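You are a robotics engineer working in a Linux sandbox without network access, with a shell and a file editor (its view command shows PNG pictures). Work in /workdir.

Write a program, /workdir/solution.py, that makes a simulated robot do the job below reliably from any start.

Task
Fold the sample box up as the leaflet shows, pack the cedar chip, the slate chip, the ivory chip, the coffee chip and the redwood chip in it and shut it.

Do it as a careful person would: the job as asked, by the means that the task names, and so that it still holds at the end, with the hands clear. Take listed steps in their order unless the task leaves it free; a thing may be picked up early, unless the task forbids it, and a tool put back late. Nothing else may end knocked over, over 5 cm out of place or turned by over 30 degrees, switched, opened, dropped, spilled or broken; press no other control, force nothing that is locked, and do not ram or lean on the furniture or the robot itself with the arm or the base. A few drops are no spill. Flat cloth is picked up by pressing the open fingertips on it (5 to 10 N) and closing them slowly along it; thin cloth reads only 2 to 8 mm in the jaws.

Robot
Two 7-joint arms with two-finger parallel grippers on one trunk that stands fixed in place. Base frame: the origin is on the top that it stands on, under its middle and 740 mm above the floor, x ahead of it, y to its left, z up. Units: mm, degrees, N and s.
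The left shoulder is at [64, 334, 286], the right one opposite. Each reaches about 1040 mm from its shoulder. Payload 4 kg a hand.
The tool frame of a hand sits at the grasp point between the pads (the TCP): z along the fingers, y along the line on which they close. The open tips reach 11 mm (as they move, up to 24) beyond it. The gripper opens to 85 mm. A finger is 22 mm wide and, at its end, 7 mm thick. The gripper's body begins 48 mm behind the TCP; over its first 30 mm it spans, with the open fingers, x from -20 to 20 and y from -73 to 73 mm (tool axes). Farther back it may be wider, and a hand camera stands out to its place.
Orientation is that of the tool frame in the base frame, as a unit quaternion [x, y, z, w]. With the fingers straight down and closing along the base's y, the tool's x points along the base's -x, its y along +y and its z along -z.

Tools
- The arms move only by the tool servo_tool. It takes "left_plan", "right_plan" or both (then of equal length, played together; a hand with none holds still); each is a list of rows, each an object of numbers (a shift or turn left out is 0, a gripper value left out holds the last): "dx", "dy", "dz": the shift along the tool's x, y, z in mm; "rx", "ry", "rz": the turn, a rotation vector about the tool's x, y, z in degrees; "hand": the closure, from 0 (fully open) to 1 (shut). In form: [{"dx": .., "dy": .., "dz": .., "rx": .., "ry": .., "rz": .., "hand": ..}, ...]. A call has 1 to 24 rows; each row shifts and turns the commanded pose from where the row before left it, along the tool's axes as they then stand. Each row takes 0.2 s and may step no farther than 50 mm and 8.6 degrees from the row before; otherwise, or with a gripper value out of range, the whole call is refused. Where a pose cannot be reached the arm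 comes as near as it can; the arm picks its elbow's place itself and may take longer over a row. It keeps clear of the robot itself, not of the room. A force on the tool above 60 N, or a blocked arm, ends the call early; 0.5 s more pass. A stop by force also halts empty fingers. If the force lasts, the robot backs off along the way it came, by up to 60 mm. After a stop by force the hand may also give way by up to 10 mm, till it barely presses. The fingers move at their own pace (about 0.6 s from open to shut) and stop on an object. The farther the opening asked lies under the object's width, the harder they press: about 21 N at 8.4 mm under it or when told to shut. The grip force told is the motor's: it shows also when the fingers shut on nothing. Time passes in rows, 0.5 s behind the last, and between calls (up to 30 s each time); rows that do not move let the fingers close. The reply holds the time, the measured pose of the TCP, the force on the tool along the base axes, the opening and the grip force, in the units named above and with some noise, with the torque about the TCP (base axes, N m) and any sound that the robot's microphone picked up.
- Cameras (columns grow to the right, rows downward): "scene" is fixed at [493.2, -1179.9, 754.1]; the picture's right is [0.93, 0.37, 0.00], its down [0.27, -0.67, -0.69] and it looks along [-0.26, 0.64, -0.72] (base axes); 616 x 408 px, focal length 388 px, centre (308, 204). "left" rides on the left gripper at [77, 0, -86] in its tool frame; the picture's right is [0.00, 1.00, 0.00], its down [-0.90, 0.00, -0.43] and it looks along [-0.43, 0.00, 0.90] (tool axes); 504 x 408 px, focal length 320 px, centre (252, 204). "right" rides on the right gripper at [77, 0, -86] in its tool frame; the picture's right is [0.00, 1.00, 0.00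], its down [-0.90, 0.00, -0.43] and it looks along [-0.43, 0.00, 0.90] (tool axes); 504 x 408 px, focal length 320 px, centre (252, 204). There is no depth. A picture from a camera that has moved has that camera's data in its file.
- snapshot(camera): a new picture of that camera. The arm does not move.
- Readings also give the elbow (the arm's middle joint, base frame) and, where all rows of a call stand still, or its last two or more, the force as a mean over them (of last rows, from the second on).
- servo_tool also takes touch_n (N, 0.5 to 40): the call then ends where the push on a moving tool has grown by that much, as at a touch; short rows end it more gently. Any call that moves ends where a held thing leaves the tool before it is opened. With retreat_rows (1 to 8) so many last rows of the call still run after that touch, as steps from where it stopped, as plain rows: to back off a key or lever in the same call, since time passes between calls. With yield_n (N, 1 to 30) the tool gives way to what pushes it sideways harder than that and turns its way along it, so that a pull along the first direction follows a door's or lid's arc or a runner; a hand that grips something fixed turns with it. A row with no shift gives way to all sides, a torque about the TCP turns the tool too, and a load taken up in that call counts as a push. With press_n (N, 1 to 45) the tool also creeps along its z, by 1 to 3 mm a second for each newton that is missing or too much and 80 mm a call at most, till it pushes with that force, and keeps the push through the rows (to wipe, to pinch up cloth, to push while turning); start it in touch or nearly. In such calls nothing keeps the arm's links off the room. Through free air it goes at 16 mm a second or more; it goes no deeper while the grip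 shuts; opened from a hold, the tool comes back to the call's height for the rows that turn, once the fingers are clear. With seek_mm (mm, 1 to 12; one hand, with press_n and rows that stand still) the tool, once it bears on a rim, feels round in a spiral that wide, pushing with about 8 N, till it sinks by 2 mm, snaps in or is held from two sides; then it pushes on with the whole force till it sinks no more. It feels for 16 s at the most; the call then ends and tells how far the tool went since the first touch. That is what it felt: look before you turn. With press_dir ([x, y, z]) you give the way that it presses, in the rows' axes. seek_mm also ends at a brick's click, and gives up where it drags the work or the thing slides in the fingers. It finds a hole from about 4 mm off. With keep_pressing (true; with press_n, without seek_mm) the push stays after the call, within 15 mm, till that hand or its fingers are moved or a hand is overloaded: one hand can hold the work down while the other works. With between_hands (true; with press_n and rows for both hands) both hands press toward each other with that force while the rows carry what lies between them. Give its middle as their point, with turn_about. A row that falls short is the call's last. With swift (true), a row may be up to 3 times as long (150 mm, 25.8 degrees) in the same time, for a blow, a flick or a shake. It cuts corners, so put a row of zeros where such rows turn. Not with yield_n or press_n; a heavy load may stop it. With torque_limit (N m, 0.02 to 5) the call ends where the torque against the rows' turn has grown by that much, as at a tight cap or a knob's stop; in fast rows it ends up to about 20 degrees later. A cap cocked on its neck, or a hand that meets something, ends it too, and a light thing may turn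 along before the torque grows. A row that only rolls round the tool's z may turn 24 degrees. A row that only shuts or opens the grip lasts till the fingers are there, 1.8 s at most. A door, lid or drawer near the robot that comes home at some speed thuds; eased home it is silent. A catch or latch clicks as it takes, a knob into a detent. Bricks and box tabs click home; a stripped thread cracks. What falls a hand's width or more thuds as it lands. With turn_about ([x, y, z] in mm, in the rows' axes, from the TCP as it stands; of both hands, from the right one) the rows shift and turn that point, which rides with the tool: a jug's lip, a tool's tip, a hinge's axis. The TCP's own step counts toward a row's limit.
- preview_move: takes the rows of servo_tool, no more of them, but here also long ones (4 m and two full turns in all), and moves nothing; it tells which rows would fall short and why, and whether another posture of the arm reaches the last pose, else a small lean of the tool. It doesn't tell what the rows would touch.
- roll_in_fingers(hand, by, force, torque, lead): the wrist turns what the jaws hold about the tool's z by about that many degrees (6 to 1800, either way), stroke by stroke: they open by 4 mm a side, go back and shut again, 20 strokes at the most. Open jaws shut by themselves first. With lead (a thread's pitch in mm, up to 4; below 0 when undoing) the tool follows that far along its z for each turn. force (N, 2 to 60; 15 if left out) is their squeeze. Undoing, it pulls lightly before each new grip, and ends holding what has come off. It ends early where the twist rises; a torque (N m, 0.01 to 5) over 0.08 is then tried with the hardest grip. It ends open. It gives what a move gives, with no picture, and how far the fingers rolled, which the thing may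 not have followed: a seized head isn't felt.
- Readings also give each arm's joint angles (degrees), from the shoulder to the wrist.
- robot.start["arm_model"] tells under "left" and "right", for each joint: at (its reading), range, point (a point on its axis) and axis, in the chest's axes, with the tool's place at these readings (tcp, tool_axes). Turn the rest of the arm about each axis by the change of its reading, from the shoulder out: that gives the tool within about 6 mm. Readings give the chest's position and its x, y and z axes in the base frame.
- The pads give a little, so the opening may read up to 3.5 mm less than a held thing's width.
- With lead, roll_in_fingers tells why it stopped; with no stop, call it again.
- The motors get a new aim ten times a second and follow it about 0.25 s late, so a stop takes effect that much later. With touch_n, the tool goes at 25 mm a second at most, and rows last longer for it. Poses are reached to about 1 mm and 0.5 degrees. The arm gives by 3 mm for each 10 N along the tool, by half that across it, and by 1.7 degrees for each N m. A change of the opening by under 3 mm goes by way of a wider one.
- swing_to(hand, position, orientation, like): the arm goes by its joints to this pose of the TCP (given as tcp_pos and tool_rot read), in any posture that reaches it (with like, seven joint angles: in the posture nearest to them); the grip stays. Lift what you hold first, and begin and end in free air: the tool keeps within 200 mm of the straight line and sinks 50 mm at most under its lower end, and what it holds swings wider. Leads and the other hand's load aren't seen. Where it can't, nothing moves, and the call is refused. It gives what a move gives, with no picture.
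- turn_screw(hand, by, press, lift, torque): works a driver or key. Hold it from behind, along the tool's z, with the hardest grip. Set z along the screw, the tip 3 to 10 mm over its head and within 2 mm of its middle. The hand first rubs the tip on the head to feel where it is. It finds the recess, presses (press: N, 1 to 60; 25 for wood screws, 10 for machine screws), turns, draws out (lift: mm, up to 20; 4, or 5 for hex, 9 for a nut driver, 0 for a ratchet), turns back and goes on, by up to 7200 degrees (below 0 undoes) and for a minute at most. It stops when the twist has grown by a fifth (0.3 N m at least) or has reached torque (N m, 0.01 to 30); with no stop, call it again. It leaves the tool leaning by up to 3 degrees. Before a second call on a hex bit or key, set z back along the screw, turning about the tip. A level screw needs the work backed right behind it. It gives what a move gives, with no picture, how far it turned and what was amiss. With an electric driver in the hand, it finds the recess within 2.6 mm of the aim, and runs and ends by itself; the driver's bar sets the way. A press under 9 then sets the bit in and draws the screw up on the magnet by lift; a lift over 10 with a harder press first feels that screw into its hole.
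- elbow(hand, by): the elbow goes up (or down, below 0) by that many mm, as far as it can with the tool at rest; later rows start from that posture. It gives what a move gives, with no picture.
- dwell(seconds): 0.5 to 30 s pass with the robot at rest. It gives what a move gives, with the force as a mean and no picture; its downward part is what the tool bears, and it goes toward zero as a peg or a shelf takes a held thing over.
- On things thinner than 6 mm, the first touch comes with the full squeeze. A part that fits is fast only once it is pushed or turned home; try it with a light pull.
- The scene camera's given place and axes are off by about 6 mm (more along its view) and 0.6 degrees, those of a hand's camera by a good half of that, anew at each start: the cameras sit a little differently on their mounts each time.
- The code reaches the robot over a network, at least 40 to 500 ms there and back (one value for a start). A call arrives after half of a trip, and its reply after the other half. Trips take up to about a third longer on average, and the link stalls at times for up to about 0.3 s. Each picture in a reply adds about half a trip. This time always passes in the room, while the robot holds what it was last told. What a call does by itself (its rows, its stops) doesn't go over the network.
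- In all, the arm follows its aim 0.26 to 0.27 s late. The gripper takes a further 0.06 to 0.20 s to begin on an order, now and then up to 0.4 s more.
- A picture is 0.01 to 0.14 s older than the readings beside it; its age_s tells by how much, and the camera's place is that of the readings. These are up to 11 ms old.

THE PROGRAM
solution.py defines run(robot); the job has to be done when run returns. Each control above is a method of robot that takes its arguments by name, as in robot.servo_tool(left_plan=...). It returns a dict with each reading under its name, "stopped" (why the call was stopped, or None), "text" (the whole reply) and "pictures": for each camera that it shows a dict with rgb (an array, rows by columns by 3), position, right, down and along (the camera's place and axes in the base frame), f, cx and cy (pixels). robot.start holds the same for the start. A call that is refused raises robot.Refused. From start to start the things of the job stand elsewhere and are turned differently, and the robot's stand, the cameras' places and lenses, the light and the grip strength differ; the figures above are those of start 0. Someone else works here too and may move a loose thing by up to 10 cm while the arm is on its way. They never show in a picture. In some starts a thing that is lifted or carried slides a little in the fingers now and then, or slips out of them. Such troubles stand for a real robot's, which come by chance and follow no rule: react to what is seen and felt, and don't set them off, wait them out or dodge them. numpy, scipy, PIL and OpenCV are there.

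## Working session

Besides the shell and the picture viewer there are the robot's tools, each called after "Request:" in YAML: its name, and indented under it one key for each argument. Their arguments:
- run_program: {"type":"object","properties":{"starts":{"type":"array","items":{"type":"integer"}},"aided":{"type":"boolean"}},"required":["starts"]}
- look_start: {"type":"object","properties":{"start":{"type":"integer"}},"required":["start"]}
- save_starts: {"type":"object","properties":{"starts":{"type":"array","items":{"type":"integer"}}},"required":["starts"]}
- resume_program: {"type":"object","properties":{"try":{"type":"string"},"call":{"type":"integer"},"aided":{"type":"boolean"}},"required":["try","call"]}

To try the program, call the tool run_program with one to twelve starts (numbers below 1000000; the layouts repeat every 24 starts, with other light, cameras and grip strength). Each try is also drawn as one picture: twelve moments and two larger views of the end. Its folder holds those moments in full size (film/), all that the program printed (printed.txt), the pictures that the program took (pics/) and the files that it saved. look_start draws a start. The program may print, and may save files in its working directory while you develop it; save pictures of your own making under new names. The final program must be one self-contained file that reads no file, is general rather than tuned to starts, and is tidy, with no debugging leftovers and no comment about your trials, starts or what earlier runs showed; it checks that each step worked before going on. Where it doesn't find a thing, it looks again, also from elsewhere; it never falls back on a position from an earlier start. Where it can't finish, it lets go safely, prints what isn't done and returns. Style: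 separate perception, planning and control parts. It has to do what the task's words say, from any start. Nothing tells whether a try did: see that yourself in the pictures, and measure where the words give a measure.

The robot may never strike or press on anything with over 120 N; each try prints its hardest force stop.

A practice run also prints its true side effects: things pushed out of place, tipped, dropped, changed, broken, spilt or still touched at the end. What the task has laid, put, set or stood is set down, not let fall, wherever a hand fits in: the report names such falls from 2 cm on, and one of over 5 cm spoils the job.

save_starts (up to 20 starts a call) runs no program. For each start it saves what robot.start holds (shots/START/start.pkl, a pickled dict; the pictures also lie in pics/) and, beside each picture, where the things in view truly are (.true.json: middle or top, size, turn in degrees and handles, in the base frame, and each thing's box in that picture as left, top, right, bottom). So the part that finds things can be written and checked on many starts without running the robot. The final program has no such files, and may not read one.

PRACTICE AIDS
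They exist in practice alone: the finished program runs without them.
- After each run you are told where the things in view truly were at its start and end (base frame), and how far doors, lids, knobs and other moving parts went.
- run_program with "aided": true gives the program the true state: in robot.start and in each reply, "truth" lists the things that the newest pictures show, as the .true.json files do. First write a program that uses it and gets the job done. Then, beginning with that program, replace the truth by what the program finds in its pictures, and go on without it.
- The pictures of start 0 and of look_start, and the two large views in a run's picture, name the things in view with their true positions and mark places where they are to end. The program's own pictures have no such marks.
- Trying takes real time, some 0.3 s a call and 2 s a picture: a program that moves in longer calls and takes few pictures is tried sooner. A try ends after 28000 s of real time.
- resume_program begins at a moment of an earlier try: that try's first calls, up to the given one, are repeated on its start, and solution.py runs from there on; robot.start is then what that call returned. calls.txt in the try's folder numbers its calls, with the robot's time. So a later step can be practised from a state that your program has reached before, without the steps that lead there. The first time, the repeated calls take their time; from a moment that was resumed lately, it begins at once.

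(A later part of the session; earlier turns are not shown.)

```bash
cd /workdir && cat src/d_ctl.py dev/aid.py dev/lib.py dev/t1.py dev/fake.py
```

```text
# ======================================================================================
# Control
# ======================================================================================

class Hands:
    """Turns poses into servo rows and keeps the latest readings."""

    def __init__(self, robot, planner):
        self.robot, self.planner, self.arms, self.reading = robot, planner, planner.arms, robot.start
        self.aim = {hand: self.pose(hand) for hand in HANDS}
        self.clicks = 0

    def note(self, reply):
        if "left_tcp_pos" in reply:
            self.reading = reply
        self.clicks += sum(line.count("click") for line in reply["text"].splitlines() if "heard" in line)
        return reply

    def pose(self, hand):
        return (np.array(self.reading[hand + "_tcp_pos"], float),
                Rotation.from_quat(self.reading[hand + "_tool_rot"]).as_matrix(), self.width(hand))

    def body(self, hand):
        return self.arms[hand].spheres(*self.pose(hand), np.array(self.reading[hand + "_elbow"], float))

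    def force(self, hand):
        return np.array(self.reading[hand + "_force"], float)

    def width(self, hand):
        return float(np.clip(self.reading[hand + "_width"], 0, OPEN))

    def holds(self, hand):
        """Whether the fingers press on something thicker than card."""
        return self.width(hand) > max(self.aim[hand][2] + 8, 15) and self.reading[hand + "_gripper_force"] > 5

    def picture(self, camera):
        return self.note(self.robot.snapshot(camera=camera))["pictures"][camera]

    def dwell(self, seconds):
        self.note(self.robot.dwell(seconds=seconds))

    def waypoints(self, paths, step):
        """Equally long paths, cut into poses that are one row apart."""
        last, points = dict(self.aim), []
        for poses in zip(*paths.values()):
            spins = [Rotation.from_matrix(last[hand][1].T @ pose[1]).as_rotvec(degrees=True) for hand, pose in zip(paths, poses)]
            count = int(max(np.ceil(max(np.linalg.norm(pose[0] - last[hand][0]) / step, np.linalg.norm(spin) / 8.0, 1))
                            for hand, pose, spin in zip(paths, poses, spins)))
            for t in np.arange(1, count) / count:
                points.append({hand: (last[hand][0] * (1 - t) + pose[0] * t,
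                                      last[hand][1] @ turn(spin, np.linalg.norm(spin) * t), last[hand][2])
                               for hand, pose, spin in zip(paths, poses, spins)})
            points.append(dict(zip(paths, poses)))
            last |= points[-1]
        return points

    def rows(self, hand, points):
        rows = []
        for (p, rot, _), (q, goal, width) in itertools.pairwise([self.aim[hand]] + [point[hand] for point in points]):
            values = [*(q - p) @ rot, *Rotation.from_matrix(rot.T @ goal).as_rotvec(degrees=True), np.clip(1 - width / OPEN, 0, 1)]
            rows.append(dict(zip(("dx", "dy", "dz", "rx", "ry", "rz", "hand"), map(float, values))))
        return rows

    def forecast(self, hand, points):
        """Row by row: how far the elbow strays from the planned posture, and the arm's gaps to the room and the other arm."""
        arm, joints, body, rows = self.arms[hand], np.array(self.reading[hand + "_joint angles"]), self.body(other(hand)), []
        for pose in (point[hand] for point in points):
            joints, elbow = arm.follow(joints, pose)
            centres, radii = (part[LINKS] for part in arm.spheres(*pose, elbow))
            stray = np.linalg.norm(elbow - arm.posture(*pose[:2])[0]) + 100 * (joints[5] < 9 or abs(joints[6]) > 173)
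            rows.append((stray, (self.planner.room.gap(centres) - radii).min(), body_gap(centres, radii, body)))
        return np.array(rows).T

    def rows_in_shape(self, hand, points, free):
        """Sees to it that the elbow is where the planner counts on it, and tells for how many rows it stays so."""
        for again in (False, True):
            stray, *gaps = self.forecast(hand, points[:24])
            amiss = (stray > (50 if free else 80)) | (stray > 15) & (np.min(gaps, 0) < 12)
            count = np.append(amiss, True).argmax()
            if count >= min(3, len(points)):
                return count
            if not again:
                self.reshape(hand) if free else self.note(self.robot.elbow(hand=hand, by=300))
        if gaps[0][:3].min() < -8 and stray[:3].max() > 15:
            raise Trouble(f"the {hand} elbow would touch something")
        return 3

    def reshape(self, hand):
        """In free air, brings the arm to the planned posture."""
        p, rot, width = self.aim[hand]
        if self.reading[hand + "_joint angles"][5] < 0:
            p = p + UP * max(300 - p[2], 0)
        try:
            self.note(self.robot.swing_to(hand=hand, position=p.tolist(), like=self.arms[hand].joints((p, rot)).tolist(),
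                                          orientation=Rotation.from_matrix(rot).as_quat().tolist()))
        except self.robot.Refused:
            self.note(self.robot.elbow(hand=hand, by=300))
        self.aim[hand] = opened(self.pose(hand), width)

    def settle(self, hand):
        """Reshapes the arm if it is not in the planned posture."""
        if self.forecast(hand, [self.aim])[0, 0] > 20:
            self.reshape(hand)

    def move(self, paths, step=45.0, holding=False, free=False, **options):
        """Runs one or both hands through their poses; True if a touch ended the move early."""
        points = self.waypoints(paths, step)
        while points:
            count = 24 if options else min(self.rows_in_shape(hand, points, free) for hand in paths)
            batch = points[:count]
            reply = self.note(self.robot.servo_tool(**{hand + "_plan": self.rows(hand, batch) for hand in paths}, **options))
            stopped, points = reply["stopped"] or "", points[count:]
            self.aim |= batch[-1]
            if not (stopped or options or "out of reach" in reply["text"] or "short by" in reply["text"]):
                continue
            for hand in paths:
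                self.resync(hand)
            if "left the tool" in stopped and not holding:
                row = re.search(r"row (\d+)", stopped)
                points = batch[int(row.group(1)) if row else count:] + points
            elif stopped and "touch_n" in options and "as much as was asked" in stopped:
                return True
            elif stopped or not options and max(np.linalg.norm(self.aim[hand][0] - batch[-1][hand][0]) for hand in paths) > 12:
                raise Trouble(f"the move of the {' and '.join(paths)} hand ended early: {stopped or 'out of reach'}")
            if points:
                points = self.waypoints({hand: [point[hand] for point in points] for hand in paths}, 48.0)
        return False

    def go(self, hand, poses, step=45.0, **options):
        return self.move({hand: poses}, step, **options)

    def arrive(self, hand, poses, step=45.0, **options):
        """A move that ends in free air, where the reading tells the true aim."""
        self.go(hand, list(poses) + [poses[-1]] * 2, step, **options)
        self.aim[hand] = opened(self.pose(hand), poses[-1][2])

    def cruise(self, hand, poses, holding=False):
        """A move through free air that ends in the planned posture."""
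        self.arrive(hand, poses, holding=holding, free=True)
        self.settle(hand)

    def resync(self, hand):
        """Takes the pose that the arm is told to hold from its measured pose and its give under load."""
        p, rot, _ = self.pose(hand)
        self.aim[hand] = p - rot @ (rot.T @ self.force(hand) * [0.15, 0.15, 0.35]), rot, self.aim[hand][2]

    def press(self, hand, force, rows=8, **options):
        """Pushes straight down with a set force."""
        self.go(hand, [self.aim[hand]] * rows, press_n=float(force),
                press_dir=[float(v) for v in -self.aim[hand][1][2]], **options)

    def lift(self, hand, height=70.0):
        """Eases off what the hand presses on and rises."""
        self.resync(hand)
        self.arrive(hand, [lifted(self.aim[hand], up) for up in (6, 12, height)])

import pickle,time,traceback,os,sys,glob,builtins
LOG=open('log.txt','w'); say=builtins.print
def print(*a,**k): say(*a,file=LOG,flush=True)
np.set_printoptions(precision=1,suppress=True,linewidth=250)
AB=lambda n:''.join(w[0] for w in n.split()) if n!='lid' else 'lid'
class Dev(Job):
    CHEAT=True
    def __init__(s,robot):
        super().__init__(robot); s.T={}; s.fresh=set(); note=s.hands.note; s.n=-1; s.k=0; s.maxf={h:0 for h in HANDS}; s.t0=time.process_time()
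        def n2(rep):
            s.n+=1
            for t in rep.get('truth',[]) or []: s.T[t['name']]=t; s.fresh.add(t['name'])
            if rep.get('stopped') and 'was asked' not in rep['stopped']: print(f'  [{s.n}] STOP',rep['stopped'][:110],[rep[h+'_joint angles'] for h in HANDS])
            for l in rep['text'].splitlines():
                if s.n and ('heard' in l or 'short' in l or 'reach' in l) and not l.endswith('can: row 1'): print(f'  [{s.n}] TEXT',l[-120:],*([] if 'heard' in l else [rep[h+'_joint angles'] for h in HANDS]))
            for h in HANDS:
                if h+'_force' in rep: s.maxf[h]=max(s.maxf[h],np.linalg.norm(rep[h+'_force']))
            return note(rep)
        s.hands.note=n2; n2(robot.start)
        for name in 'raise_side turn_ear tilt square roll clinch crimp flatten crease_lid tuck press_lid slide carry set_aside'.split(): setattr(s,name,s.traced(name,getattr(s,name)))
    def traced(s,name,f):
        def g(*a):
            s.save(); s.maxf={h:0 for h in HANDS}
            d=[x if isinstance(x,str) else (x.hand[0],x.variant.astype(int).tolist()) if isinstance(x,Share) else x if isinstance(x,tuple) else x.centre if isinstance(x,Chip) else x[-1] if name=='slide' else '' for x in a]
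            print(f'[{s.n}] {name}',*d,flush=True); r=f(*a); print(f'    -> F {s.maxf["left"]:.0f} {s.maxf["right"]:.0f} |',s.angles(),flush=True); return r
        return g
    def true_angles(s): return {p:abs(s.T['sample box '+p]['now'])*np.sign(s.T['sample box '+p]['now']) for p in NET if 'sample box '+p in s.T and 'now' in s.T['sample box '+p]}
    def angles(s): return ' '.join(f'{AB(p)}{a:.0f}' for p,a in s.true_angles().items() if abs(a)>2)
    def save(s):
        r=s.planner.room; b=s.box
        pickle.dump(dict(box=(b.origin,b.yaw,b.angles),chips=[(c.centre,c.yaw) for c in s.planner.chips],mounts=s.mounts,T=s.T,aim=s.hands.aim,extra=s.extra()),open(f'state{s.n}.pkl','wb'))
    def extra(s): return {k:getattr(s,k) for k in ('packed','done') if hasattr(s,k)}
    def view(s,camera,picture=None):
        picture=picture or s.hands.picture(camera); v=super().view(camera,picture); v.picture=picture; return v
    def packv(s,views): return [(v.camera,{k:(cv2.imencode('.png',x)[1] if k=='rgb' else x) for k,x in v.picture.items()},v.body) for v in views]
    def surveyed(s,views):
        pickle.dump(dict(views=s.packv(views),T=s.T,box=(s.box.origin,s.box.yaw),leaflet=(s.leaflet.origin,bearing(s.leaflet.axes[:,0]))),open('survey.pkl','wb'))
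        super().surveyed(views); t=s.T.get('sample box'); P=s.planner
        pickle.dump(dict(room=(P.room.field,P.room.flat_field,P.room.table.yaw,P.room.table.reaches),colours=s.table_colours,leaflet=(s.leaflet.origin,bearing(s.leaflet.axes[:,0]))),open('room.pkl','wb'))
        TC=[v['centre'] for n,v in s.T.items() if 'chip' in n]
        if t: print('survey',len(views),(s.box.origin-t['centre'])[:2],'%.1f'%wrap(s.box.yaw-t['yaw']),P.room.table.yaw,P.room.table.reaches,[round(min(np.linalg.norm((c.centre-x)[:2]) for x in TC)) for c in P.chips])
    def locate(s,views,creases=()):
        b=s.box; s.k+=1; t=s.T.get('sample box')
        pickle.dump(dict(views=s.packv(views),box=(b.origin,b.yaw,b.angles,b.rests_on),creases=creases,T=s.T,fresh=s.fresh,mounts=s.mounts,n=s.n),open(f'loc{s.n:04d}.pkl','wb')); s.fresh=set()
        if not s.CHEAT:
            super().locate(views,creases)
            if t and b.rests_on=='base':
                A=s.true_angles(); e=(s.box.origin-t['centre'])[:2]; y=wrap(s.box.yaw-t['yaw']); ea={AB(c):round(s.box.angles[c]-A[c]) for c in creases if c in A and abs(s.box.angles[c]-A[c])>4}
                if np.linalg.norm(e)>2.5 or abs(y)>1.3 or ea: print(f'  [{s.n}] SEE err',e,'%.1f'%y,ea)
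            return
        if b.rests_on!='base': return
        A=s.true_angles(); s.box=Box(t['centre'],t['yaw'],b.angles|{c:A[c] for c in creases})
        f=fit_box(s.box.folded(A),views,reaches=(4,3,2,1.5))
        if np.linalg.norm(f.origin-s.box.origin)<2 and abs(wrap(f.yaw-s.box.yaw))<1: s.box=s.box.moved(*f.origin[:2],f.yaw)
        e=s.box.origin-b.origin
        if np.linalg.norm(e)>8 or abs(wrap(s.box.yaw-b.yaw))>3: print(f'  [{s.n}] box shifted',e[:2],'%.0f'%wrap(s.box.yaw-b.yaw))
class Shim:
    def __init__(s,robot,start): s.r=robot; s.start=start
    def __getattr__(s,k): return getattr(s.r,k)
def resume(robot,name,n,state=None):
    d='/workdir/runs/'+name; k=int(name.split('start')[1])%24; st=pickle.load(open(f'/workdir/shots/{k}/start.pkl','rb'))
    J=Dev(Shim(robot,st)); J.hands.note(robot.start); J.n=n; J.hands.aim={h:J.hands.pose(h) for h in HANDS}
    R=pickle.load(open(d+'/room.pkl','rb')); pickle.dump(R,open('room.pkl','wb')); r=J.planner.room; r.field,r.flat_field=R['room'][:2]; r.table=Table(*R['room'][2:]); J.table_colours=R['colours']; J.leaflet=Leaflet(R['leaflet'][0][:2],R['leaflet'][1])
    m=state or max(x for x in (int(f.split('state')[-1][:-4]) for f in glob.glob(d+'/state*.pkl')) if x<=n); S=pickle.load(open(f'{d}/state{m}.pkl','rb'))
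    J.box=Box(*S['box']); J.planner.chips=[Chip(*c) for c in S['chips']]; J.mounts.update(S['mounts']); J.T=S['T']|J.T if False else dict(S['T'])
    for k_,v in S['extra'].items(): setattr(J,k_,v)
    if m==n: J.hands.aim={h:opened(J.hands.pose(h),S['aim'][h][2]) for h in HANDS}
    return J
def share(J,step,i,hand,variant):
    part=step.parts[i]; sh=Share(hand,part,0); sh.variant=np.array(variant,float); return sh
def guarded(J,f):
    try: f(); say('DONE')
    except Exception: print(f'[{J.n}] FAIL',traceback.format_exc()[-700:]); say('FAIL',traceback.format_exc().splitlines()[-1][:200])
    say('calls',J.n,'cpu %.0f'%(time.process_time()-J.t0),J.angles())
def run(robot):
    J=Dev(robot); guarded(J,J.do)
def verbose(J,h,chunk=3,n=30,pic=True):
    H=J.hands; go=H.go
    def g(hand,poses,step=45.,**o):
        if hand!=h or o: return go(hand,poses,step,**o)
        for i in range(0,len(poses),chunk):
            go(hand,poses[i:i+chunk],step)
            if pic: J.view(h)
            print(f'   [{J.n}]',J.box.local(H.pose(h)[0]+H.pose(h)[1][:,2]*tip_reach(H.width(h))),'w%.1f'%H.width(h),H.force(h)@J.box.axes,J.angles()[:n])
    H.go=g
import pickle,json,sys,time,os,glob
for _f in ('a_geom','b_see','c_plan','c_steps'): exec(compile(open(f'/workdir/src/{_f}.py').read(),_f,'exec'))
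np.set_printoptions(precision=1,suppress=True,linewidth=200)
def start(k): return pickle.load(open(f'/workdir/shots/{k}/start.pkl','rb'))
def truth(k):
    T={}
    for c in ('scene','left','right'):
        t=json.load(open(f'/workdir/shots/{k}/pics/000_{c}.true.json')); t=t if isinstance(t,list) else t['things']
        T|={o['name']:o for o in t}
    return T
def draw(view,box=None,scale=2,rgb=None):
    im=np.exp(np.dstack([view.colours[...,0]-view.colours[...,2]/2-view.colours[...,1]/2,view.colours[...,0],view.colours[...,0]-view.colours[...,2]/2+view.colours[...,1]/2]))-6
    im=cv2.resize(np.clip(im,0,255).astype(np.uint8),None,fx=scale,fy=scale,interpolation=cv2.INTER_CUBIC)
    if box is not None:
        e=Edges(box,view)
        for uv,o,ev in zip(e.uv,e.outer,e.evidence()): cv2.circle(im,tuple(((uv*scale-.5)*8).astype(int)),9,((0,255,0) if o else (255,255,0)) if ev>0 else (0,0,255) if o else (255,0,255),-1,cv2.LINE_AA,3)
    return im
def load_views(packed,mounts):
    return [View(c,p|{'rgb':cv2.imdecode(p['rgb'],1)},b,mounts) for c,p,b in packed]
def sheet(ims,cols,path='pics/a.png',w=None):
    h=max(i.shape[0] for i in ims); W=max(i.shape[1] for i in ims)
    ims=[np.pad(i,((0,h-i.shape[0]),(0,W-i.shape[1]),(0,0))) for i in ims]; ims+=[ims[0]*0]*(-len(ims)%cols)
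    im=np.vstack([np.hstack(ims[i:i+cols]) for i in range(0,len(ims),cols)])
    if w: im=cv2.resize(im,None,fx=w/im.shape[1],fy=w/im.shape[1],interpolation=cv2.INTER_AREA)
    cv2.imwrite(path,im)
def plan_map(P,box,title='',boxes=(),sc=3.):
    flip=box.origin[1]>0; im=np.zeros((int(1500/sc),int(1100/sc),3),np.uint8); x0=-150 if flip else -350; y0=1150 if flip else 420
    px=lambda p:(int((p[0]-x0)/sc),int((y0-p[1])/sc))
    g=lattice((x0,y0-1500,10),(x0+1100,y0,10),sc)[:,::-1,0]; d=P.room.gap(g).T[:im.shape[0],:im.shape[1]]; im[d<0]=(0,90,0)
    tb=P.room.table; cv2.polylines(im,[np.array([px(np.linalg.solve(tb.normals[[i,(i+1)%4]],tb.reaches[[i,(i+1)%4]])) for i in range(4)])],True,(0,0,255),1)
    for b,c in [(x,(120,70,40)) for x in boxes]+[(box,(60,150,230))]:
        for n in NET: cv2.polylines(im,[np.array([px(p) for p in b.point(level(NET[n][3]),n)])],True,c,1)
    for c in P.chips: cv2.polylines(im,[np.array([px(c.centre+c.axes@(CHIP/2*[a,b,0])) for a,b in ((1,1),(1,-1),(-1,-1),(-1,1))])],True,(255,255,255),1)
    cv2.putText(im,str(title),(5,20),0,.6,(0,255,255),2); return im
def run(robot):
    if robot.start['right_tcp_pos'][1]<-450: J=resume(robot,'086_start19',255); a,b=('right',[0,-20,1,0]),('left',[0,68,0,42,1])
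    else: J=resume(robot,'086_start14',270); a,b=('left',[25,0,-1,0]),('right',[25,68,200,24,1])
    st=rolling(J.box.moved(0,0,0)); verbose(J,a[0])
    guarded(J,lambda:J.roll('x',share(J,st,0,*a),share(J,st,1,*b)))
import os; os.environ['OPENBLAS_NUM_THREADS']='1'
exec(open('/workdir/dev/lib.py').read())
for _f in ('d_ctl','e_job'): exec(compile(open(f'/workdir/src/{_f}.py').read(),_f,'exec'))
ROOMS=pickle.load(open('/workdir/dev/rooms.pkl','rb'))
class FR:
    def __init__(s,k): s.start=start(k)
class FH(Hands):
    w=None
    def settle(s,h): pass
    def body(s,h): return s.arms[h].spheres(*s.aim[h])
    def move(s,paths,step=45,holding=False,**o):
        for h,p in paths.items(): s.aim[h]=p[-1]
    def pose(s,h): return s.aim[h] if hasattr(s,'aim') else super().pose(h)
    def width(s,h): return (6.5 if s.aim[h][2]==0 else s.span if s.aim[h][2]==SQUEEZE else s.aim[h][2]) if hasattr(s,'aim') else 85.
    def holds(s,h): return s.aim[h][2]==SQUEEZE
    def dwell(s,t): pass
    def force(s,h): return np.zeros(3)
    def resync(s,h): pass
class Fake(Job):
    def __init__(s,k):
        r=FR(k); super().__init__(r); s.hands=FH(r,s.planner); s.k=k; s.t=time.time(); s.log=[]; s.legs=0; s.hist=[]; s.aside=0; s.costs=[]
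    def view(s,c,p=None): return True
    def locate(s,views,creases=()): pass
    def lift_edge(s,*a): pass
    def pick(s,h,p,span): s.hands.span=span; super().pick(h,p,span)
    def confirm(s,h,c): return c
    def set_aside(s,b):
        old=list(s.planner.chips); super().set_aside(b); s.log.append('   aside '+str([c.centre[:2] for c in s.planner.chips if c not in old])); s.aside+=sum(c not in old for c in s.planner.chips)
    def survey(s):
        R=ROOMS[s.k]; s.box=Box(*R['box']); g=lattice((-140,-140,0),(140,140,140),10).reshape(-1,3)
        s.planner.room=Room(s.planner.feet,Leaflet(*R['leaf']),Table(*R['table']),g[np.linalg.norm(g/[120,120,130],axis=1)<1]+[*R['shirt'],0]); s.planner.chips=[Chip(*c) for c in R['chips']]
        while len(s.planner.chips)<5: s.planner.chips.append(Chip((50,-190,10),0))
    def slide(s,grip,places):
        s.legs+=1; s.hist.append(s.box); s.log.append(f'   {grip.hand[0]}{(grip.part.panel or "drag")[0]}>{places[-1].round().astype(int)}'); super().slide(grip,places)
    def arrange(s,steps):
        key,shares=super().arrange(steps); c=s.planner.assign(steps[key],s.box)[0]
        s.costs.append((round(c),''.join(w[0] for w in key.split()) if isinstance(key,str) else 'chip')); s.log.append(f'{key if isinstance(key,str) else "chip"} {c:.0f} {[(x.hand[0],x.variant.astype(int).tolist()) for x in shares]} t={time.time()-s.t:.0f}'); return key,shares
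def one(k):
    import io,contextlib,traceback
    J=Fake(k); out=io.StringIO(); res='ok'
    with contextlib.redirect_stdout(out):
        import signal; signal.signal(signal.SIGALRM,lambda *a:1/0); signal.alarm(200)
        try: J.do()
        except Trouble as e: res='FAIL '+str(e)
        except Exception: res=" | ".join(traceback.format_exc().splitlines()[-3:])
    cv2.imwrite(f'/tmp/fake{k}.png',plan_map(J.planner,J.box,k,J.hist))
    open(f'/tmp/fake{k}.txt','w').write('\n'.join(J.log)+'\n'+out.getvalue())
    print(k,res,'legs',J.legs,'aside',J.aside,'worst',sorted(J.costs)[-3:],'t %.0f'%(time.time()-J.t),'notes',len(out.getvalue().splitlines()),flush=True)
if __name__=='__main__':
    from multiprocessing import Pool
    ks=[int(a) for a in sys.argv[1:]] or range(24)
    Pool(2).map(one,ks,1)
```

```bash
cd /workdir && sed -n 1,330p src/c_plan.py
```

```text
# ======================================================================================
# Planning
# ======================================================================================
# A pose is (position of the TCP, orientation, opening); a body is (centres, radii) of spheres;
# a block is (middle, axes, half sizes).

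HANDS = ("left", "right")
UPPER_ARM, FOREARM, WRIST = 420.8, 314.3, 309.5
OPEN = 85.3
HAND_RADII = np.r_[np.repeat([9, 11, 16, 16, 16, 21, 26], 2), 41, 41, 41, 41, 47, 50, 27, 26]
FINGERTIPS = 4
LINKS = slice(len(HAND_RADII), None)


def other(hand):
    return HANDS[1 - HANDS.index(hand)]


def fingers(tip, rot, width=0.0):
    """The pose that puts the point between the fingertips at `tip`."""
    return tip - rot[:, 2] * tip_reach(width), rot, width


def shifted(pose, shift):
    return pose[0] + shift, *pose[1:]


def lifted(pose, height):
    return shifted(pose, UP * height)


def opened(pose, width):
    return pose[0], pose[1], width


def stack(poses):
    return tuple(np.array(part) for part in zip(*poses))


def hand_spheres(p, rot, width):
    """Centres of the spheres that cover a hand, beginning with the fingertips."""
    width = np.asarray(width, float)
    y, tip, k = width / 2, tip_reach(width), width / OPEN
    finger = [(0, y + 4, tip - 9), (0, y + 6, tip - 26), (0, y + 18, tip - 49), (0, 36 + 26 * k, -42 - 13 * k),
              (0, 47 + 10 * k, -60 - 20 * k), (0, 18, -68), (58, 18, -152)]
    own = [(x, sign * y, z) for x, y, z in finger for sign in (1, -1)]
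    own += [(0, 0, z) for z in (-120, -155, -190, -225, -265, -WRIST)] + [(-43, 0, -103), (80, 0, -100)]
    own = np.stack([value + 0 * width for centre in own for value in centre], -1).reshape(*width.shape, -1, 3)
    return p[..., None, :] + own @ np.swapaxes(rot, -1, -2)


def block_gap(centres, radii, blocks, reach=30.0):
    """Least gap between spheres (..., sphere, xyz) and blocks; gaps beyond `reach` are not told apart."""
    radii = np.broadcast_to(radii, centres.shape[:-1])
    gaps = np.full(radii.shape, reach)
    low = centres[..., 2] - radii < reach + max((middle[2] + abs(axes[2]) @ half for middle, axes, half in blocks), default=0)
    near, least = centres[low], np.inf
    for middle, axes, half in blocks:
        outside = np.maximum(abs((near - middle) @ axes) - half, 0)
        least = np.minimum(least, np.einsum("ij,ij->i", outside, outside))
    gaps[low] = np.minimum(np.sqrt(least) - radii[low], reach)
    return gaps.min(-1)


def body_gap(centres, radii, body):
    """Least gap between spheres (..., sphere, xyz) and a body."""
    flat = centres.reshape(-1, 3)
    squared = dot(flat, flat)[:, None] + dot(body[0], body[0]) - 2 * flat @ body[0].T
    gaps = (np.sqrt(np.maximum(squared, 0)) - body[1]).min(1)
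    return (gaps.reshape(centres.shape[:-1]) - radii).min(-1)


def hand_margin(centres, plates, touching):
    """Clearance of a hand from the table and the card; with `touching` the fingertips are left out."""
    part = slice(FINGERTIPS * touching, len(HAND_RADII))
    centres, radii = centres[..., part, :], HAND_RADII[part]
    return 3 * np.minimum((centres[..., 2] - radii).min(-1) - 5, block_gap(centres, radii, plates) - 10 * (not touching))


class Arm:
    """Reach and shape of one arm with its elbow up, for many tool poses at once."""

    def __init__(self, start, hand):
        model, chest = start["arm_model"][hand], np.array(start["chest position"])
        self.points, self.axes, self.zero = chest + model["point"], unit(model["axis"]), np.array(model["at"])
        self.tcp, self.tool = chest + model["tcp"], np.array(model["tool_axes"]).T
        self.shoulder = np.array([*self.points[0, :2], self.points[1, 2]])
        self.foot = self.shoulder * [1, 1, 0]
        rot, picture = Rotation.from_quat(start[hand + "_tool_rot"]).as_matrix(), start["pictures"][hand]
        self.lens, self.gaze = (np.array(picture["position"]) - start[hand + "_tcp_pos"]) @ rot, picture["along"] @ rot

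    def forward(self, joints):
        """Tool pose, Jacobian (m, rad) and elbow at these joint angles."""
        turns = Rotation.from_rotvec(self.axes * (joints - self.zero)[:, None], degrees=True).as_matrix()
        rot, shift, axes, points = np.eye(3), np.zeros(3), [], []
        for own, axis, point in zip(turns, self.axes, self.points):
            axes.append(rot @ axis)
            points.append(rot @ point + shift)
            rot, shift = rot @ own, shift + rot @ (point - own @ point)
        p = rot @ self.tcp + shift
        return p, rot @ self.tool, np.hstack([np.cross(axes, p - points) / 1000, axes]).T, points[3]

    def follow(self, joints, pose):
        """The joint angles and elbow with which the servo, moving the joints least, gets to a near pose."""
        for share in (0.5, 1.0, 1.0):
            p, rot, jacobian, _ = self.forward(joints)
            error = np.r_[(pose[0] - p) / 1000, Rotation.from_matrix(pose[1] @ rot.T).as_rotvec()] * share
            joints = joints + np.degrees(jacobian.T @ np.linalg.solve(jacobian @ jacobian.T + 1e-4 * np.eye(6), error))
        return joints, self.forward(joints)[3]

    def joints(self, pose):
        """The joint angles of the elbow-up posture."""
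        elbow, wrist, (twist, bend, roll) = self.posture(*pose[:2])
        upper, fore, sign = unit(elbow - self.shoulder), unit(wrist - elbow), self.axes[0, 2]
        azimuth = bearing(wrist - self.shoulder)
        return np.array([sign * azimuth, np.degrees(np.arcsin(upper @ heading(azimuth))), 0,
                         np.degrees(np.arccos(upper @ fore)), -sign * twist, bend, -sign * roll])

    def posture(self, p, rot):
        """Elbow, wrist and the wrist's three joint angles."""
        z = rot[..., 2]
        wrist = p - WRIST * z
        span = np.linalg.norm(wrist - self.shoulder, axis=-1, keepdims=True)
        u = (wrist - self.shoulder) / span
        across = unit(np.cross(UP, u))
        along = np.minimum((UPPER_ARM ** 2 - FOREARM ** 2 + span ** 2) / (2 * span), UPPER_ARM)
        elbow = self.shoulder + along * u + np.sqrt(UPPER_ARM ** 2 - along ** 2) * np.cross(u, across)
        fore = unit(wrist - elbow)
        bend_axis = unit(np.cross(fore, z))
        zero = np.cross(z, bend_axis)
        twist = np.arctan2(dot(np.cross(across, bend_axis), fore), dot(across, bend_axis))
        bend = np.arccos(np.clip(dot(fore, z), -1, 1))
        roll = np.arctan2(dot(np.cross(zero, rot[..., 0]), z), dot(zero, rot[..., 0]))
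        return elbow, wrist, np.degrees([twist, bend, roll])

    def slack(self, p, rot):
        """How far each pose is from the arm's limits, in mm or half degrees; below 0 it is out of reach."""
        _, wrist, (twist, bend, roll) = self.posture(p, rot)
        arm = wrist - self.shoulder
        span = np.linalg.norm(arm, axis=-1)
        return np.min([span - 262, 718 - span, np.hypot(arm[..., 0], arm[..., 1]) - 150,
                       2 * (140 - abs(twist)), bend - 18, 2 * (113 - bend), 2 * (168 - abs(roll)),
                       2 * (165 - abs(bearing(arm)))], axis=0)

    def spheres(self, p, rot, width, elbow=None):
        """Centres (..., sphere, xyz) and radii of the spheres that cover the hand and the arm."""
        elbow, wrist = self.posture(p, rot)[0] if elbow is None else elbow, p - WRIST * rot[..., 2]
        links = [wrist + (elbow - wrist) * t for t in (0.2, 0.4, 0.6, 0.8, 1.0)]
        links += [elbow + (self.shoulder - elbow) * t for t in (0.2, 0.4, 0.6)]
        return (np.concatenate([hand_spheres(p, rot, width), np.stack(links, -2)], -2),
                np.r_[HAND_RADII, 52, 55, 58, 62, 68, 66, 62, 58])

    def column(self):
        return np.array([self.foot + UP * z for z in np.arange(20, 341, 40)]), np.full(9, 55.0)

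    def encode(self, pose):
        """Coordinates in which a straight line between two reachable poses stays reachable."""
        p, rot = pose[:2]
        _, wrist, (_, _, roll) = self.posture(p, rot)
        arm = wrist - self.shoulder
        z = turn(UP, -bearing(arm)) @ rot[:, 2]
        lean = unit(z[:2]) * np.degrees(np.arccos(np.clip(-z[2], -1, 1)))
        return np.array([bearing(arm), np.hypot(*arm[:2]), p[2], *lean, roll])

    def decode(self, q):
        azimuth, radius, height, lean, roll = q[:, 0], q[:, 1], q[:, 2], q[:, 3:5], q[:, 5]
        tilt = np.linalg.norm(lean, axis=1)
        swing = Rotation.from_rotvec(np.outer(azimuth, UP), degrees=True)
        z = swing.apply(np.column_stack([unit(lean) * sind(tilt)[:, None], -cosd(tilt)]))
        p = self.foot + swing.apply(np.outer(radius, [1, 0, 0])) + WRIST * z
        p[:, 2] = height
        x = unit(np.cross(swing.apply([0, 1, 0]), z))
        rot = np.stack([x, np.cross(z, x), z], -1)
        extra = roll - self.posture(p, rot)[2][2]
        return p, rot @ Rotation.from_rotvec(np.outer(extra, UP), degrees=True).as_matrix()


class Room:
    """The distance to the things that stand round the work, on a grid.

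    Without a leaflet nothing is known, and the arms are kept high; without `clutter` all the table may be taken.
    """

    LOW, HIGH, CELL = np.array([-700, -1300, -20]), np.array([1100, 1300, 900]), 20.0
    UNKNOWN_HEIGHT = 300.0

    def __init__(self, feet, leaflet=None, table=None, clutter=None):
        grid = lattice(self.LOW, self.HIGH, self.CELL)
        ground, z = grid[:, :, :1, :2], grid[..., 2]

        def upright(apart, height):
            return np.where(apart > 0, np.hypot(apart, np.maximum(z - height, 0)), np.maximum(apart, z - height))

        bases = [upright(np.linalg.norm(ground - foot[:2], axis=-1) - np.interp(z, [200, 250], [47, 62]), 335) for foot in feet]
        pole = np.hypot(grid[..., 0] + 0.29 * np.maximum(z - 110, 0), grid[..., 1]) - np.interp(z, [110, 900], [18, 60])
        bracket = np.linalg.norm(np.maximum(abs(grid - [-22, 0, 98]) - [92, 26, 12], 0), axis=-1)
        gaps = [upright(np.linalg.norm(ground, axis=-1) - 48, 88), pole, bracket]
        if leaflet is None:
            gaps.append(z - self.UNKNOWN_HEIGHT)
        else:
            faces = ConvexHull(leaflet.corners()).equations
            gaps.append((grid @ faces[:, :3].T + faces[:, 3]).max(-1) - 12)
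            back = np.argmax(table.normals @ leaflet.axes[:2, 1])
            wall = min(table.reaches[back], (leaflet.corners()[:, :2] @ table.normals[back]).max() + 30)
            gaps.append(wall - grid[..., :2] @ table.normals[back])
            if clutter is None:
                gaps.append(z - CLUTTER_HEIGHT)
            elif len(clutter):
                gaps.append(np.minimum(KDTree(clutter).query(grid, distance_upper_bound=150)[0], 150) - 10)
        self.table, self.field = table, np.min(gaps + bases, axis=0).astype(np.float32)
        self.flat_field = np.min(gaps + [np.maximum(base, 8) for base in bases], axis=0).astype(np.float32)

    def gap(self, points, card=False):
        """The distance to the nearest thing; `card` that lies flat just passes under the arms' bases."""
        cells = np.moveaxis((points - self.LOW) / self.CELL, -1, 0)
        gaps = ndimage.map_coordinates(self.field, cells, order=1, mode="nearest")
        if card:
            flat = (points[..., 2] < CARD + 1) & (gaps < 8)
            gaps[flat] = ndimage.map_coordinates(self.flat_field, cells[:, flat], order=1, mode="nearest")
        return gaps


class Part:
    """The variants in which one hand can do its part of a step, as key poses in the box's frame.

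    `path(box, *variant)` gives the stretches of poses, `cost` rates a variant, `footing` names a point that must
    be over the table, and `avoid` lists (state of the box, panels) that the hand has to keep off.
    `errand` holds, for each variant, spheres in the room that the hand fills on its way, and that the box must leave free.
    """

    errand = None

    def __init__(self, shape, path, variants, cost, avoid=(), footing=None, keys=9, panel=None, strict=False):
        variants, self.panel = list(variants), panel
        paths = [[pose for stretch in path(shape, *variant) for pose in stretch] for variant in variants]
        picks = np.unique(np.linspace(0, len(paths[0]) - 1, keys).round().astype(int))
        p, rot, width = stack([stack([poses[k] for k in picks]) for poses in paths])
        self.path, self.plates = path, [plate for state, panels in avoid for plate in state.plates(panels)]
        margin = hand_margin(hand_spheres(p, rot, width), self.plates, True).min(1)
        keep = np.flatnonzero(margin >= (-3 if strict else min(margin.max(), 0)))
        self.variants, self.poses = np.array(variants, float)[keep], (p[keep], rot[keep], width[keep])
        self.costs = np.array([cost(*variant) for variant in self.variants]) + 0.5 * np.maximum(12 - margin[keep], 0)
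        self.footing = level(np.reshape([footing(*variant) if footing else (0, 0) for variant in self.variants], (-1, 2)))


class Step:
    """What one or two hands do to the box, the states it goes through, and where it needs the table."""

    def __init__(self, parts, states=(), footing=((0, 0),), together=None, hands=HANDS):
        self.parts, self.footing, self.together, self.hands = parts, level(np.array(footing, float)), together, hands
        self.swept = np.concatenate([state.edge_points() for state in states]) if states else None
        self.plates = [plate for state in states for plate in state.plates()]


class Share:
    """One hand's chosen variant of a part."""

    def __init__(self, hand, part, index):
        self.hand, self.part, self.index, self.variant = hand, part, index, part.variants[index]

    def path(self, box):
        return self.part.path(box, *self.variant)

    def poses(self, box):
        return [pose for stretch in self.path(box) for pose in stretch]


def placed_blocks(box, blocks):
    return [(box.origin + box.axes @ middle, box.axes @ axes, half) for middle, axes, half in blocks]


class Planner:
    """Picks poses, paths and places for the box that the arms reach without touching anything unasked."""

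    def __init__(self, start):
        self.arms = {hand: Arm(start, hand) for hand in HANDS}
        self.feet = [arm.foot for arm in self.arms.values()]
        self.room, self.chips = Room(self.feet), []
        self.rng = np.random.default_rng(0)

    @contextlib.contextmanager
    def only(self, chips):
        """Plans for a while as if there were no other chips."""
        everything, self.chips = self.chips, list(chips)
        try:
            yield
        finally:
            self.chips = everything

    def body(self, hand, poses):
        centres, radii = self.arms[hand].spheres(*stack(poses))
        return centres.reshape(-1, 3), np.tile(radii, len(poses))

    def arm_margin(self, hand, poses, blocks, body=None):
        """The least of reach and clearances from the room, blocks and a body; below 0 a pose is not usable."""
        arm = self.arms[hand]
        centres, radii = arm.spheres(*poses)
        margins = [arm.slack(*poses[:2]), (self.room.gap(centres) - radii).min(-1) - 10, 2 * block_gap(centres, radii, blocks)]
        return np.min(margins + ([body_gap(centres, radii, body) - 15] if body else []), axis=0)

    def margin(self, hand, poses, plates, body=None, touching=False):
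        """As arm_margin, with the chips as blocks and the table and the card's plates besides."""
        centres, radii = self.arms[hand].spheres(*poses)
        return np.min([self.arm_margin(hand, poses, [chip.block for chip in self.chips], body),
                       hand_margin(centres, plates, touching), block_gap(centres[..., LINKS, :], radii[LINKS], plates) - 10], axis=0)

    # ---- free moves ------------------------------------------------------------------

    def route(self, hand, start, goal, plates, body, load=0.0):
        """Poses along a free path between two poses in free air, for a hand with a load of some radius."""
        arm, width, scale = self.arms[hand], max(start[2], goal[2]), np.array([7, 1, 1, 5, 5, 4])
        ends = np.array([arm.encode(start), arm.encode(goal)])

        def margin(q):
            p, rot = arm.decode(q)
            loaded = np.minimum(self.room.gap(p) - load, block_gap(p[:, None], load, plates))
            return np.minimum(self.margin(hand, (p, rot, width), plates, body), loaded)

        def line(u, v):
            return np.linspace(u, v, int(np.linalg.norm((v - u) * scale) / 25) + 2)[1:]

        def along(stops):
            return np.concatenate([line(u, v) for u, v in itertools.pairwise(stops)])

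        def detours():
            yield ends
            for height in (150, 220, 300, 380):
                yield [ends[0], *np.where(np.arange(6) == 2, np.maximum(ends, height), ends), ends[1]]
```

```bash
cd /workdir && sed -n 330,600p src/c_plan.py
```

```text
                yield [ends[0], *np.where(np.arange(6) == 2, np.maximum(ends, height), ends), ends[1]]
            share, spread = np.clip(self.rng.uniform(-0.5, 1.5, (3000, 1)), 0, 1), self.rng.uniform(0.1, 1, (3000, 1))
            nodes = ends[0] + share * (ends[1] - ends[0]) + self.rng.normal(size=(3000, 6)) * spread * [30, 130, 130, 20, 20, 40]
            nodes[:, 2] = ends[:, 2].min() + abs(nodes[:, 2] - ends[:, 2].min())
            nodes = np.concatenate([ends, nodes[margin(nodes) >= need + 4]])
            lengths, neighbours = KDTree(nodes * scale).query(nodes * scale, min(25, len(nodes)))
            graph = np.zeros((len(nodes), len(nodes)), np.float32)
            np.put_along_axis(graph, neighbours, lengths + 60, 1)
            graph = sparse.csr_matrix(np.maximum(graph, graph.T))
            for _ in range(150):
                previous, chain = dijkstra(graph, indices=1, return_predecessors=True)[1], [0]
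                while previous[chain[-1]] >= 0:
                    chain.append(previous[chain[-1]])
                if chain[-1] != 1:
                    return
                yield nodes[chain]
                for u, v in itertools.pairwise(chain):
                    if margin(line(nodes[u], nodes[v])).min() < need:
                        graph[u, v] = graph[v, u] = np.inf

        need = min(0.0, margin(ends).min() - 3)
        for q in map(along, detours()):
            if margin(q).min() >= need:
                return [(*pose, goal[2]) for pose in zip(*arm.decode(q))][:-1] + [goal]
        raise Trouble(f"no free path for the {hand} hand")

    def waiting_poses(self, hand, now, plates, body):
        """Poses on its own side in which an idle hand is well out of the way, nearest first."""
        arm = self.arms[hand]
        q = np.array([(azimuth * np.sign(arm.foot[1]), radius, height, 0, 0, 0) for azimuth in range(-30, 121, 15)
                      for radius in (320, 420, 520) for height in (240, 340, 440)], float)
        p, rot = arm.decode(q)
        margin = np.minimum(self.margin(hand, (p, rot, now[2]), plates), body_gap(*arm.spheres(p, rot, now[2]), body) - 50)
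        costs = np.linalg.norm(p - now[0], axis=1) + 15 * np.maximum(25 - margin, 0)
        return [(p[k], rot[k], now[2]) for k in np.argsort(costs) if margin[k] > -25]

    def lookouts(self, hand, target, way, distance, width, plates):
        """(Cost, pose) from which the hand's camera sees the target about along `way`, best first."""
        arm = self.arms[hand]
        rot = np.array([turn(heading(azimuth), lean) @ tool_frame(-UP, heading(roll)) for roll in range(0, 360, 20)
                        for lean, azimuth in [(0, 0), *itertools.product((15, 30, 45), range(0, 360, 30))]] * 3)
        distances = np.repeat([distance, distance + 70, distance + 150], len(rot) // 3)
        gaze = rot @ unit(arm.gaze + [0.08, 0, 0])
        p = target - gaze * distances[:, None] - rot @ arm.lens
        margin = self.margin(hand, (p, rot, width), plates)
        costs = (np.degrees(np.arccos(np.clip(gaze @ unit(way), -1, 1))) + 40 * (1 + rot[:, 2, 2])
                 + 0.12 * (distances - distance) + np.maximum(20 - margin, 0))
        return [(costs[k], (p[k], rot[k], width)) for k in np.argsort(costs) if margin[k] >= 5]

    def survey_spots(self, box):
        """Points spread over the table round the blank, in the order of a short tour."""
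        table = self.room.table
        spots = lattice((-960, -960), (960, 960), 40).reshape(-1, 2) @ turn(UP, table.yaw)[:2, :2].T + box.origin[:2]
        spots = level(spots[(table.depth(spots) > 110) & (np.linalg.norm(spots - box.origin[:2], axis=1) < 700)])
        spots, tour = spots[self.room.gap(spots + UP * 200) > 35], [box.point([0, 200, 0]), box.origin]
        while len(spots := spots[np.linalg.norm(spots[:, None] - np.array(tour), axis=-1).min(1) > 235]):
            tour.append(spots[np.argmin(np.linalg.norm(spots - tour[-1], axis=1))])
        return tour[2:]

    def picks(self, hand, chip, plates):
        """For each grip with which the hand can take the chip or set it down, the least cost and the turn for it."""
        variants, ways = list(itertools.product(CHIP_GRIPS, (0, 180))), {}
        with self.only(neighbour for neighbour in self.chips if neighbour is not chip):
            margins = np.min([self.margin(hand, stack([chip_pose(chip, *variant, height) for variant in variants]),
                                          plates, touching=True) for height in (5, 45, HOVER)], axis=0)
        for (grip, turned), margin in zip(variants, margins):
            if margin >= 0:
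                ways[grip] = min(ways.get(grip, (np.inf, 0)), (abs(np.array(grip)) @ [0.3, 0.4, 8] + max(12 - margin, 0), turned))
        return ways

    def store(self, chip, plates, busy):
        """The hand, grip, new place and turn with which to set a chip aside, away from the `busy` points."""
        spots = level(lattice(chip.centre[:2] - 640, chip.centre[:2] + 640, 40).reshape(-1, 2), CHIP[2] / 2)
        taken = np.array([known.centre for known in self.chips])
        apart = KDTree(busy).query(spots)[0]
        free = ((self.room.table.depth(spots) > 70) & (self.room.gap(spots) > 75) & (apart > 75)
                & (KDTree(taken).query(spots)[0] > 105) & (block_gap(spots[:, None], 50.0, plates) > 25))
        costs = 0.03 * np.linalg.norm(spots - chip.centre, axis=1) - 0.1 * np.minimum(apart, 220)
        picks, choices = {hand: self.picks(hand, chip, plates) for hand in HANDS}, []
        for cost, spot in sorted(zip(costs[free], spots[free]), key=lambda entry: entry[0])[:30]:
            for there in (Chip(spot, yaw) for yaw in (0, 60, 120)):
                sets = {hand: self.picks(hand, there, plates) for hand in HANDS}
                later = sum(min([way[0] for way in ways.values()] + [25]) for ways in sets.values()) / 2
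                choices += [(cost + later + picks[hand][grip][0] + sets[hand][grip][0], hand, grip, there, sets[hand][grip][1])
                            for hand in HANDS for grip in picks[hand].keys() & sets[hand].keys()]
        if not choices:
            raise Trouble("there is no place to set a chip aside")
        return min(choices, key=lambda choice: choice[0])[1:]

    # ---- steps on the box ------------------------------------------------------------

    def usable(self, hand, part, box, most):
        """Indices, costs and spheres of the variants of a part that the hand can do where the box lies."""
        arm = self.arms[hand]
        index = np.flatnonzero(self.room.table.depth(box.origin + part.footing @ box.axes.T) >= 25)
        for keys in (-1, slice(None)):
            p, rot = box.origin + part.poses[0][index, keys] @ box.axes.T, box.axes @ part.poses[1][index, keys]
            reached = (arm.slack(p, rot) >= 0).reshape(len(index), -1 if len(index) else 1).all(1)
            index, p, rot = index[reached], p[reached], rot[reached]
        some = np.unique(np.linspace(0, len(index) - 1, min(len(index), most)).astype(int))
        index, poses = index[some], (p[some], rot[some], part.poses[2][index[some]])
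        if not len(index):
            return index, index, None
        centres, radii = arm.spheres(*poses)
        margin = np.minimum(self.arm_margin(hand, poses, [chip.block for chip in self.chips]),
                            block_gap(centres[..., LINKS, :], radii[LINKS], placed_blocks(box, part.plates)) - 8).min(1)
        if part.errand is not None:
            margin = np.minimum(margin, hand_margin(part.errand[index], placed_blocks(box, part.plates), False).min(1))
        costs = part.costs[index] + 1.5 * np.maximum(16 - margin, 0)
        order = [k for k in np.argsort(costs) if margin[k] >= 0]
        return index[order], costs[order], (centres[order], radii)

    def box_gap(self, points):
        """Least gap between points of the card (..., point, xyz) and the room or a chip."""
        return np.minimum(self.room.gap(points, True).min(-1), block_gap(points, 0.0, [chip.block for chip in self.chips]))

    def assign(self, step, box, bound=np.inf):
        """The cost and the hands' shares of the best way to do a step where the box lies, if under `bound`."""
        room = self.room.table.depth(box.origin + step.footing @ box.axes.T).min()
        if room >= 0 and step.swept is not None:
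            room = min(room, self.box_gap(box.origin + step.swept @ box.axes.T) - 4)
        best, extra = (bound, None), 1.5 * max(12 - room, 0)
        for hand in step.hands if room >= 0 else ():
            index, costs, spheres = self.usable(hand, step.parts[0], box, 150)
            if not len(index) or costs[0] + extra >= best[0]:
                continue
            if len(step.parts) == 1:
                best = costs[0] + extra, [Share(hand, step.parts[0], index[0])]
                continue
            helps, help_costs, help_spheres = self.usable(other(hand), step.parts[1], box, 400)
            for k in range(min(len(index), 14) if len(helps) else 0):
                first = Share(hand, step.parts[0], index[k])
                totals = extra + costs[k] + help_costs
                if step.together:
                    totals = totals + step.together(first.variant, step.parts[1].variants[helps].T)
                tried = [j for j in np.argsort(totals) if totals[j] < best[0]]
                tried = tried[::len(tried) // 40 + 1]
                if tried:
                    body = spheres[0][k].reshape(-1, 3), np.tile(spheres[1], len(spheres[0][k]))
                    gaps = body_gap(help_spheres[0][tried], help_spheres[1], body).min(1)
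                    totals = np.where(gaps >= 16, totals[tried] + np.maximum(26 - gaps, 0), np.inf)
                    if totals.min() < best[0]:
                        best = totals.min(), [first, Share(other(hand), step.parts[1], helps[tried[totals.argmin()]])]
        return best


class Moves:
    """The places to which the box can be slid, holding it in the ways that some parts offer."""

    TWIST, REGRIP = 10.0, 200.0

    def __init__(self, planner, box, parts, turning):
        self.planner, self.box, self.stride = planner, box, 40.0 if turning else 20.0
        shape = box.moved(0, 0, 0)
        self.points, self.balance = shape.edge_points(), np.array([shape.balance_point(), (0, 0, 0)])
        offsets = self.stride * np.arange(-14, 15)
        twists = self.TWIST * np.arange(360 // self.TWIST if turning else 1)
        grid = np.stack(np.meshgrid(offsets, offsets, twists, indexing="ij"), -1) + [*box.origin[:2], box.yaw]
        start = (14, 14, 0)
        gone = np.linalg.norm(wrap(grid - grid[start], np.array([1e6, 1e6, 360])) * [1, 1, 3], axis=-1)
        floor = np.minimum(4.0, self.room(grid[start][None])[0] - 3 + 0.2 * np.maximum(gone - self.stride, 0))
        fits = self.support(grid) >= floor
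        fits[fits] = self.room(grid[fits]) >= floor[fits]
        number = np.where(fits, np.cumsum(fits).reshape(fits.shape) - 1, -1)
        self.places, self.start = grid[fits], number[start]
        self.grips = [Share(hand, part, index) for hand in HANDS for part in parts for index in range(len(part.costs))]

        links = [(number[:-1], number[1:], self.stride), (number[:, :-1], number[:, 1:], self.stride),
                 (number, np.roll(number, 1, 2), 2.5 * self.TWIST)]
        a, b, length = np.concatenate([np.stack([u, v, 0 * u + cost], -1)[(u >= 0) & (v >= 0)] for u, v, cost in links]).T
        a, b, count, edges = a.astype(int), b.astype(int), len(self.places), []
        cramped = np.maximum(14 - self.room(self.places), 0)
        for layer, grip in enumerate(self.grips, 1):
            margin = self.reach(grip, self.places)
            held, both = np.flatnonzero(margin >= 0), (margin[a] >= 0) & (margin[b] >= 0)
            strain = 0.5 * cramped + 0.15 * np.maximum(12 - margin, 0)
            edges.append((a[both] + layer * count, b[both] + layer * count, (length * (1 + strain[a] + strain[b]))[both]))
            edges.append((held, held + layer * count, (self.REGRIP / 2 + 4 * grip.part.costs[grip.index] + 30 * strain)[held]))
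        tails, heads, weights = map(np.concatenate, zip(*edges))
        graph = sparse.csr_matrix((weights, (tails, heads)), shape=[(len(self.grips) + 1) * count] * 2)
        costs, self.previous = dijkstra(graph, directed=False, indices=self.start, return_predecessors=True)
        self.costs = costs[:count] / 50

    @staticmethod
    def frames(places):
        cos, sin, zero = cosd(places[..., 2]), sind(places[..., 2]), 0 * places[..., 2]
        axes = np.stack([cos, -sin, zero, sin, cos, zero, zero, zero, zero + 1], -1).reshape(*zero.shape, 3, 3)
        return level(places[..., :2])[..., None, :], axes

    def support(self, places):
        """How much farther the box could go towards the table's edge without tipping."""
        origin, axes = self.frames(places)
        return self.planner.room.table.depth(origin + self.balance @ np.swapaxes(axes, -1, -2)).min(-1) - 28

    def room(self, places):
        origin, axes = self.frames(places)
        return np.minimum(self.support(places), self.planner.box_gap(origin + self.points @ np.swapaxes(axes, -1, -2)))

    def reach(self, grip, places):
        origin, axes = self.frames(places)
        p, rot, width = (part[grip.index] for part in grip.part.poses)
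        p, rot = origin + p @ np.swapaxes(axes, -1, -2), axes[:, None] @ rot
        margin = self.planner.arms[grip.hand].slack(p, rot).min(1)
        ok = margin >= 0
        chips = [chip.block for chip in self.planner.chips]
        margin[ok] = self.planner.arm_margin(grip.hand, (p[ok], rot[ok], width), chips).min(1)
        return margin

    def best_place(self, steps, bound, patience=200):
        """The least cost under `bound` of one of the steps and the way there, and the place for it or None."""
        found, since = None, 0
        strides = np.round((self.places - self.places[self.start]) / [self.stride, self.stride, self.TWIST]).astype(int)
        coarse = (strides.sum(1) % 2 == 0) & (strides[:, 2] % 2 == 0)
        for group in (coarse, ~coarse):
            for place in sorted(np.flatnonzero(group & np.isfinite(self.costs)), key=self.costs.__getitem__):
                if self.costs[place] >= bound or since > patience:
                    break
                for step in steps:
                    cost, shares = self.planner.assign(step, self.box.moved(*self.places[place]), bound - self.costs[place])
                    if shares:
                        bound, found = cost + self.costs[place], place
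                since += found is not None
            if np.isfinite(bound):
                break
        return bound, found

    def legs(self, place):
        """The grips and, for each, the places (x, y, yaw) through which it takes the box to a place."""
        nodes = [place]
        while nodes[-1] != self.start:
            nodes.append(self.previous[nodes[-1]])
        legs = []
        for layer, run in itertools.groupby(nodes[::-1], lambda node: node // len(self.places)):
            if layer:
                places = self.places[np.array(list(run)) % len(self.places)]
                places[:, 2] = np.unwrap(places[:, 2], period=360)
                legs.append((self.grips[layer - 1], self.straightened(self.grips[layer - 1], places)))
        return legs

    def straightened(self, grip, places):
        """Closely spaced places along a path with its corners cut where that costs no clearance."""
        def line(u, v):
            return np.linspace(u, v, int(np.linalg.norm((v - u) * [1, 1, 3]) / 20) + 2)

        path, at = [places[:1]], 0
        while at < len(places) - 1:
            for to in range(len(places) - 1, at, -1):
                cut, around = line(places[at], places[to]), places[at:to + 1]
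                if to == at + 1 or (self.room(cut).min() >= min(self.room(around).min(), 14) - 2
                                    and self.reach(grip, cut).min() >= min(self.reach(grip, around).min(), 12) - 2):
                    break
            path.append(cut[1:])
            at = to
        return np.concatenate(path)
```

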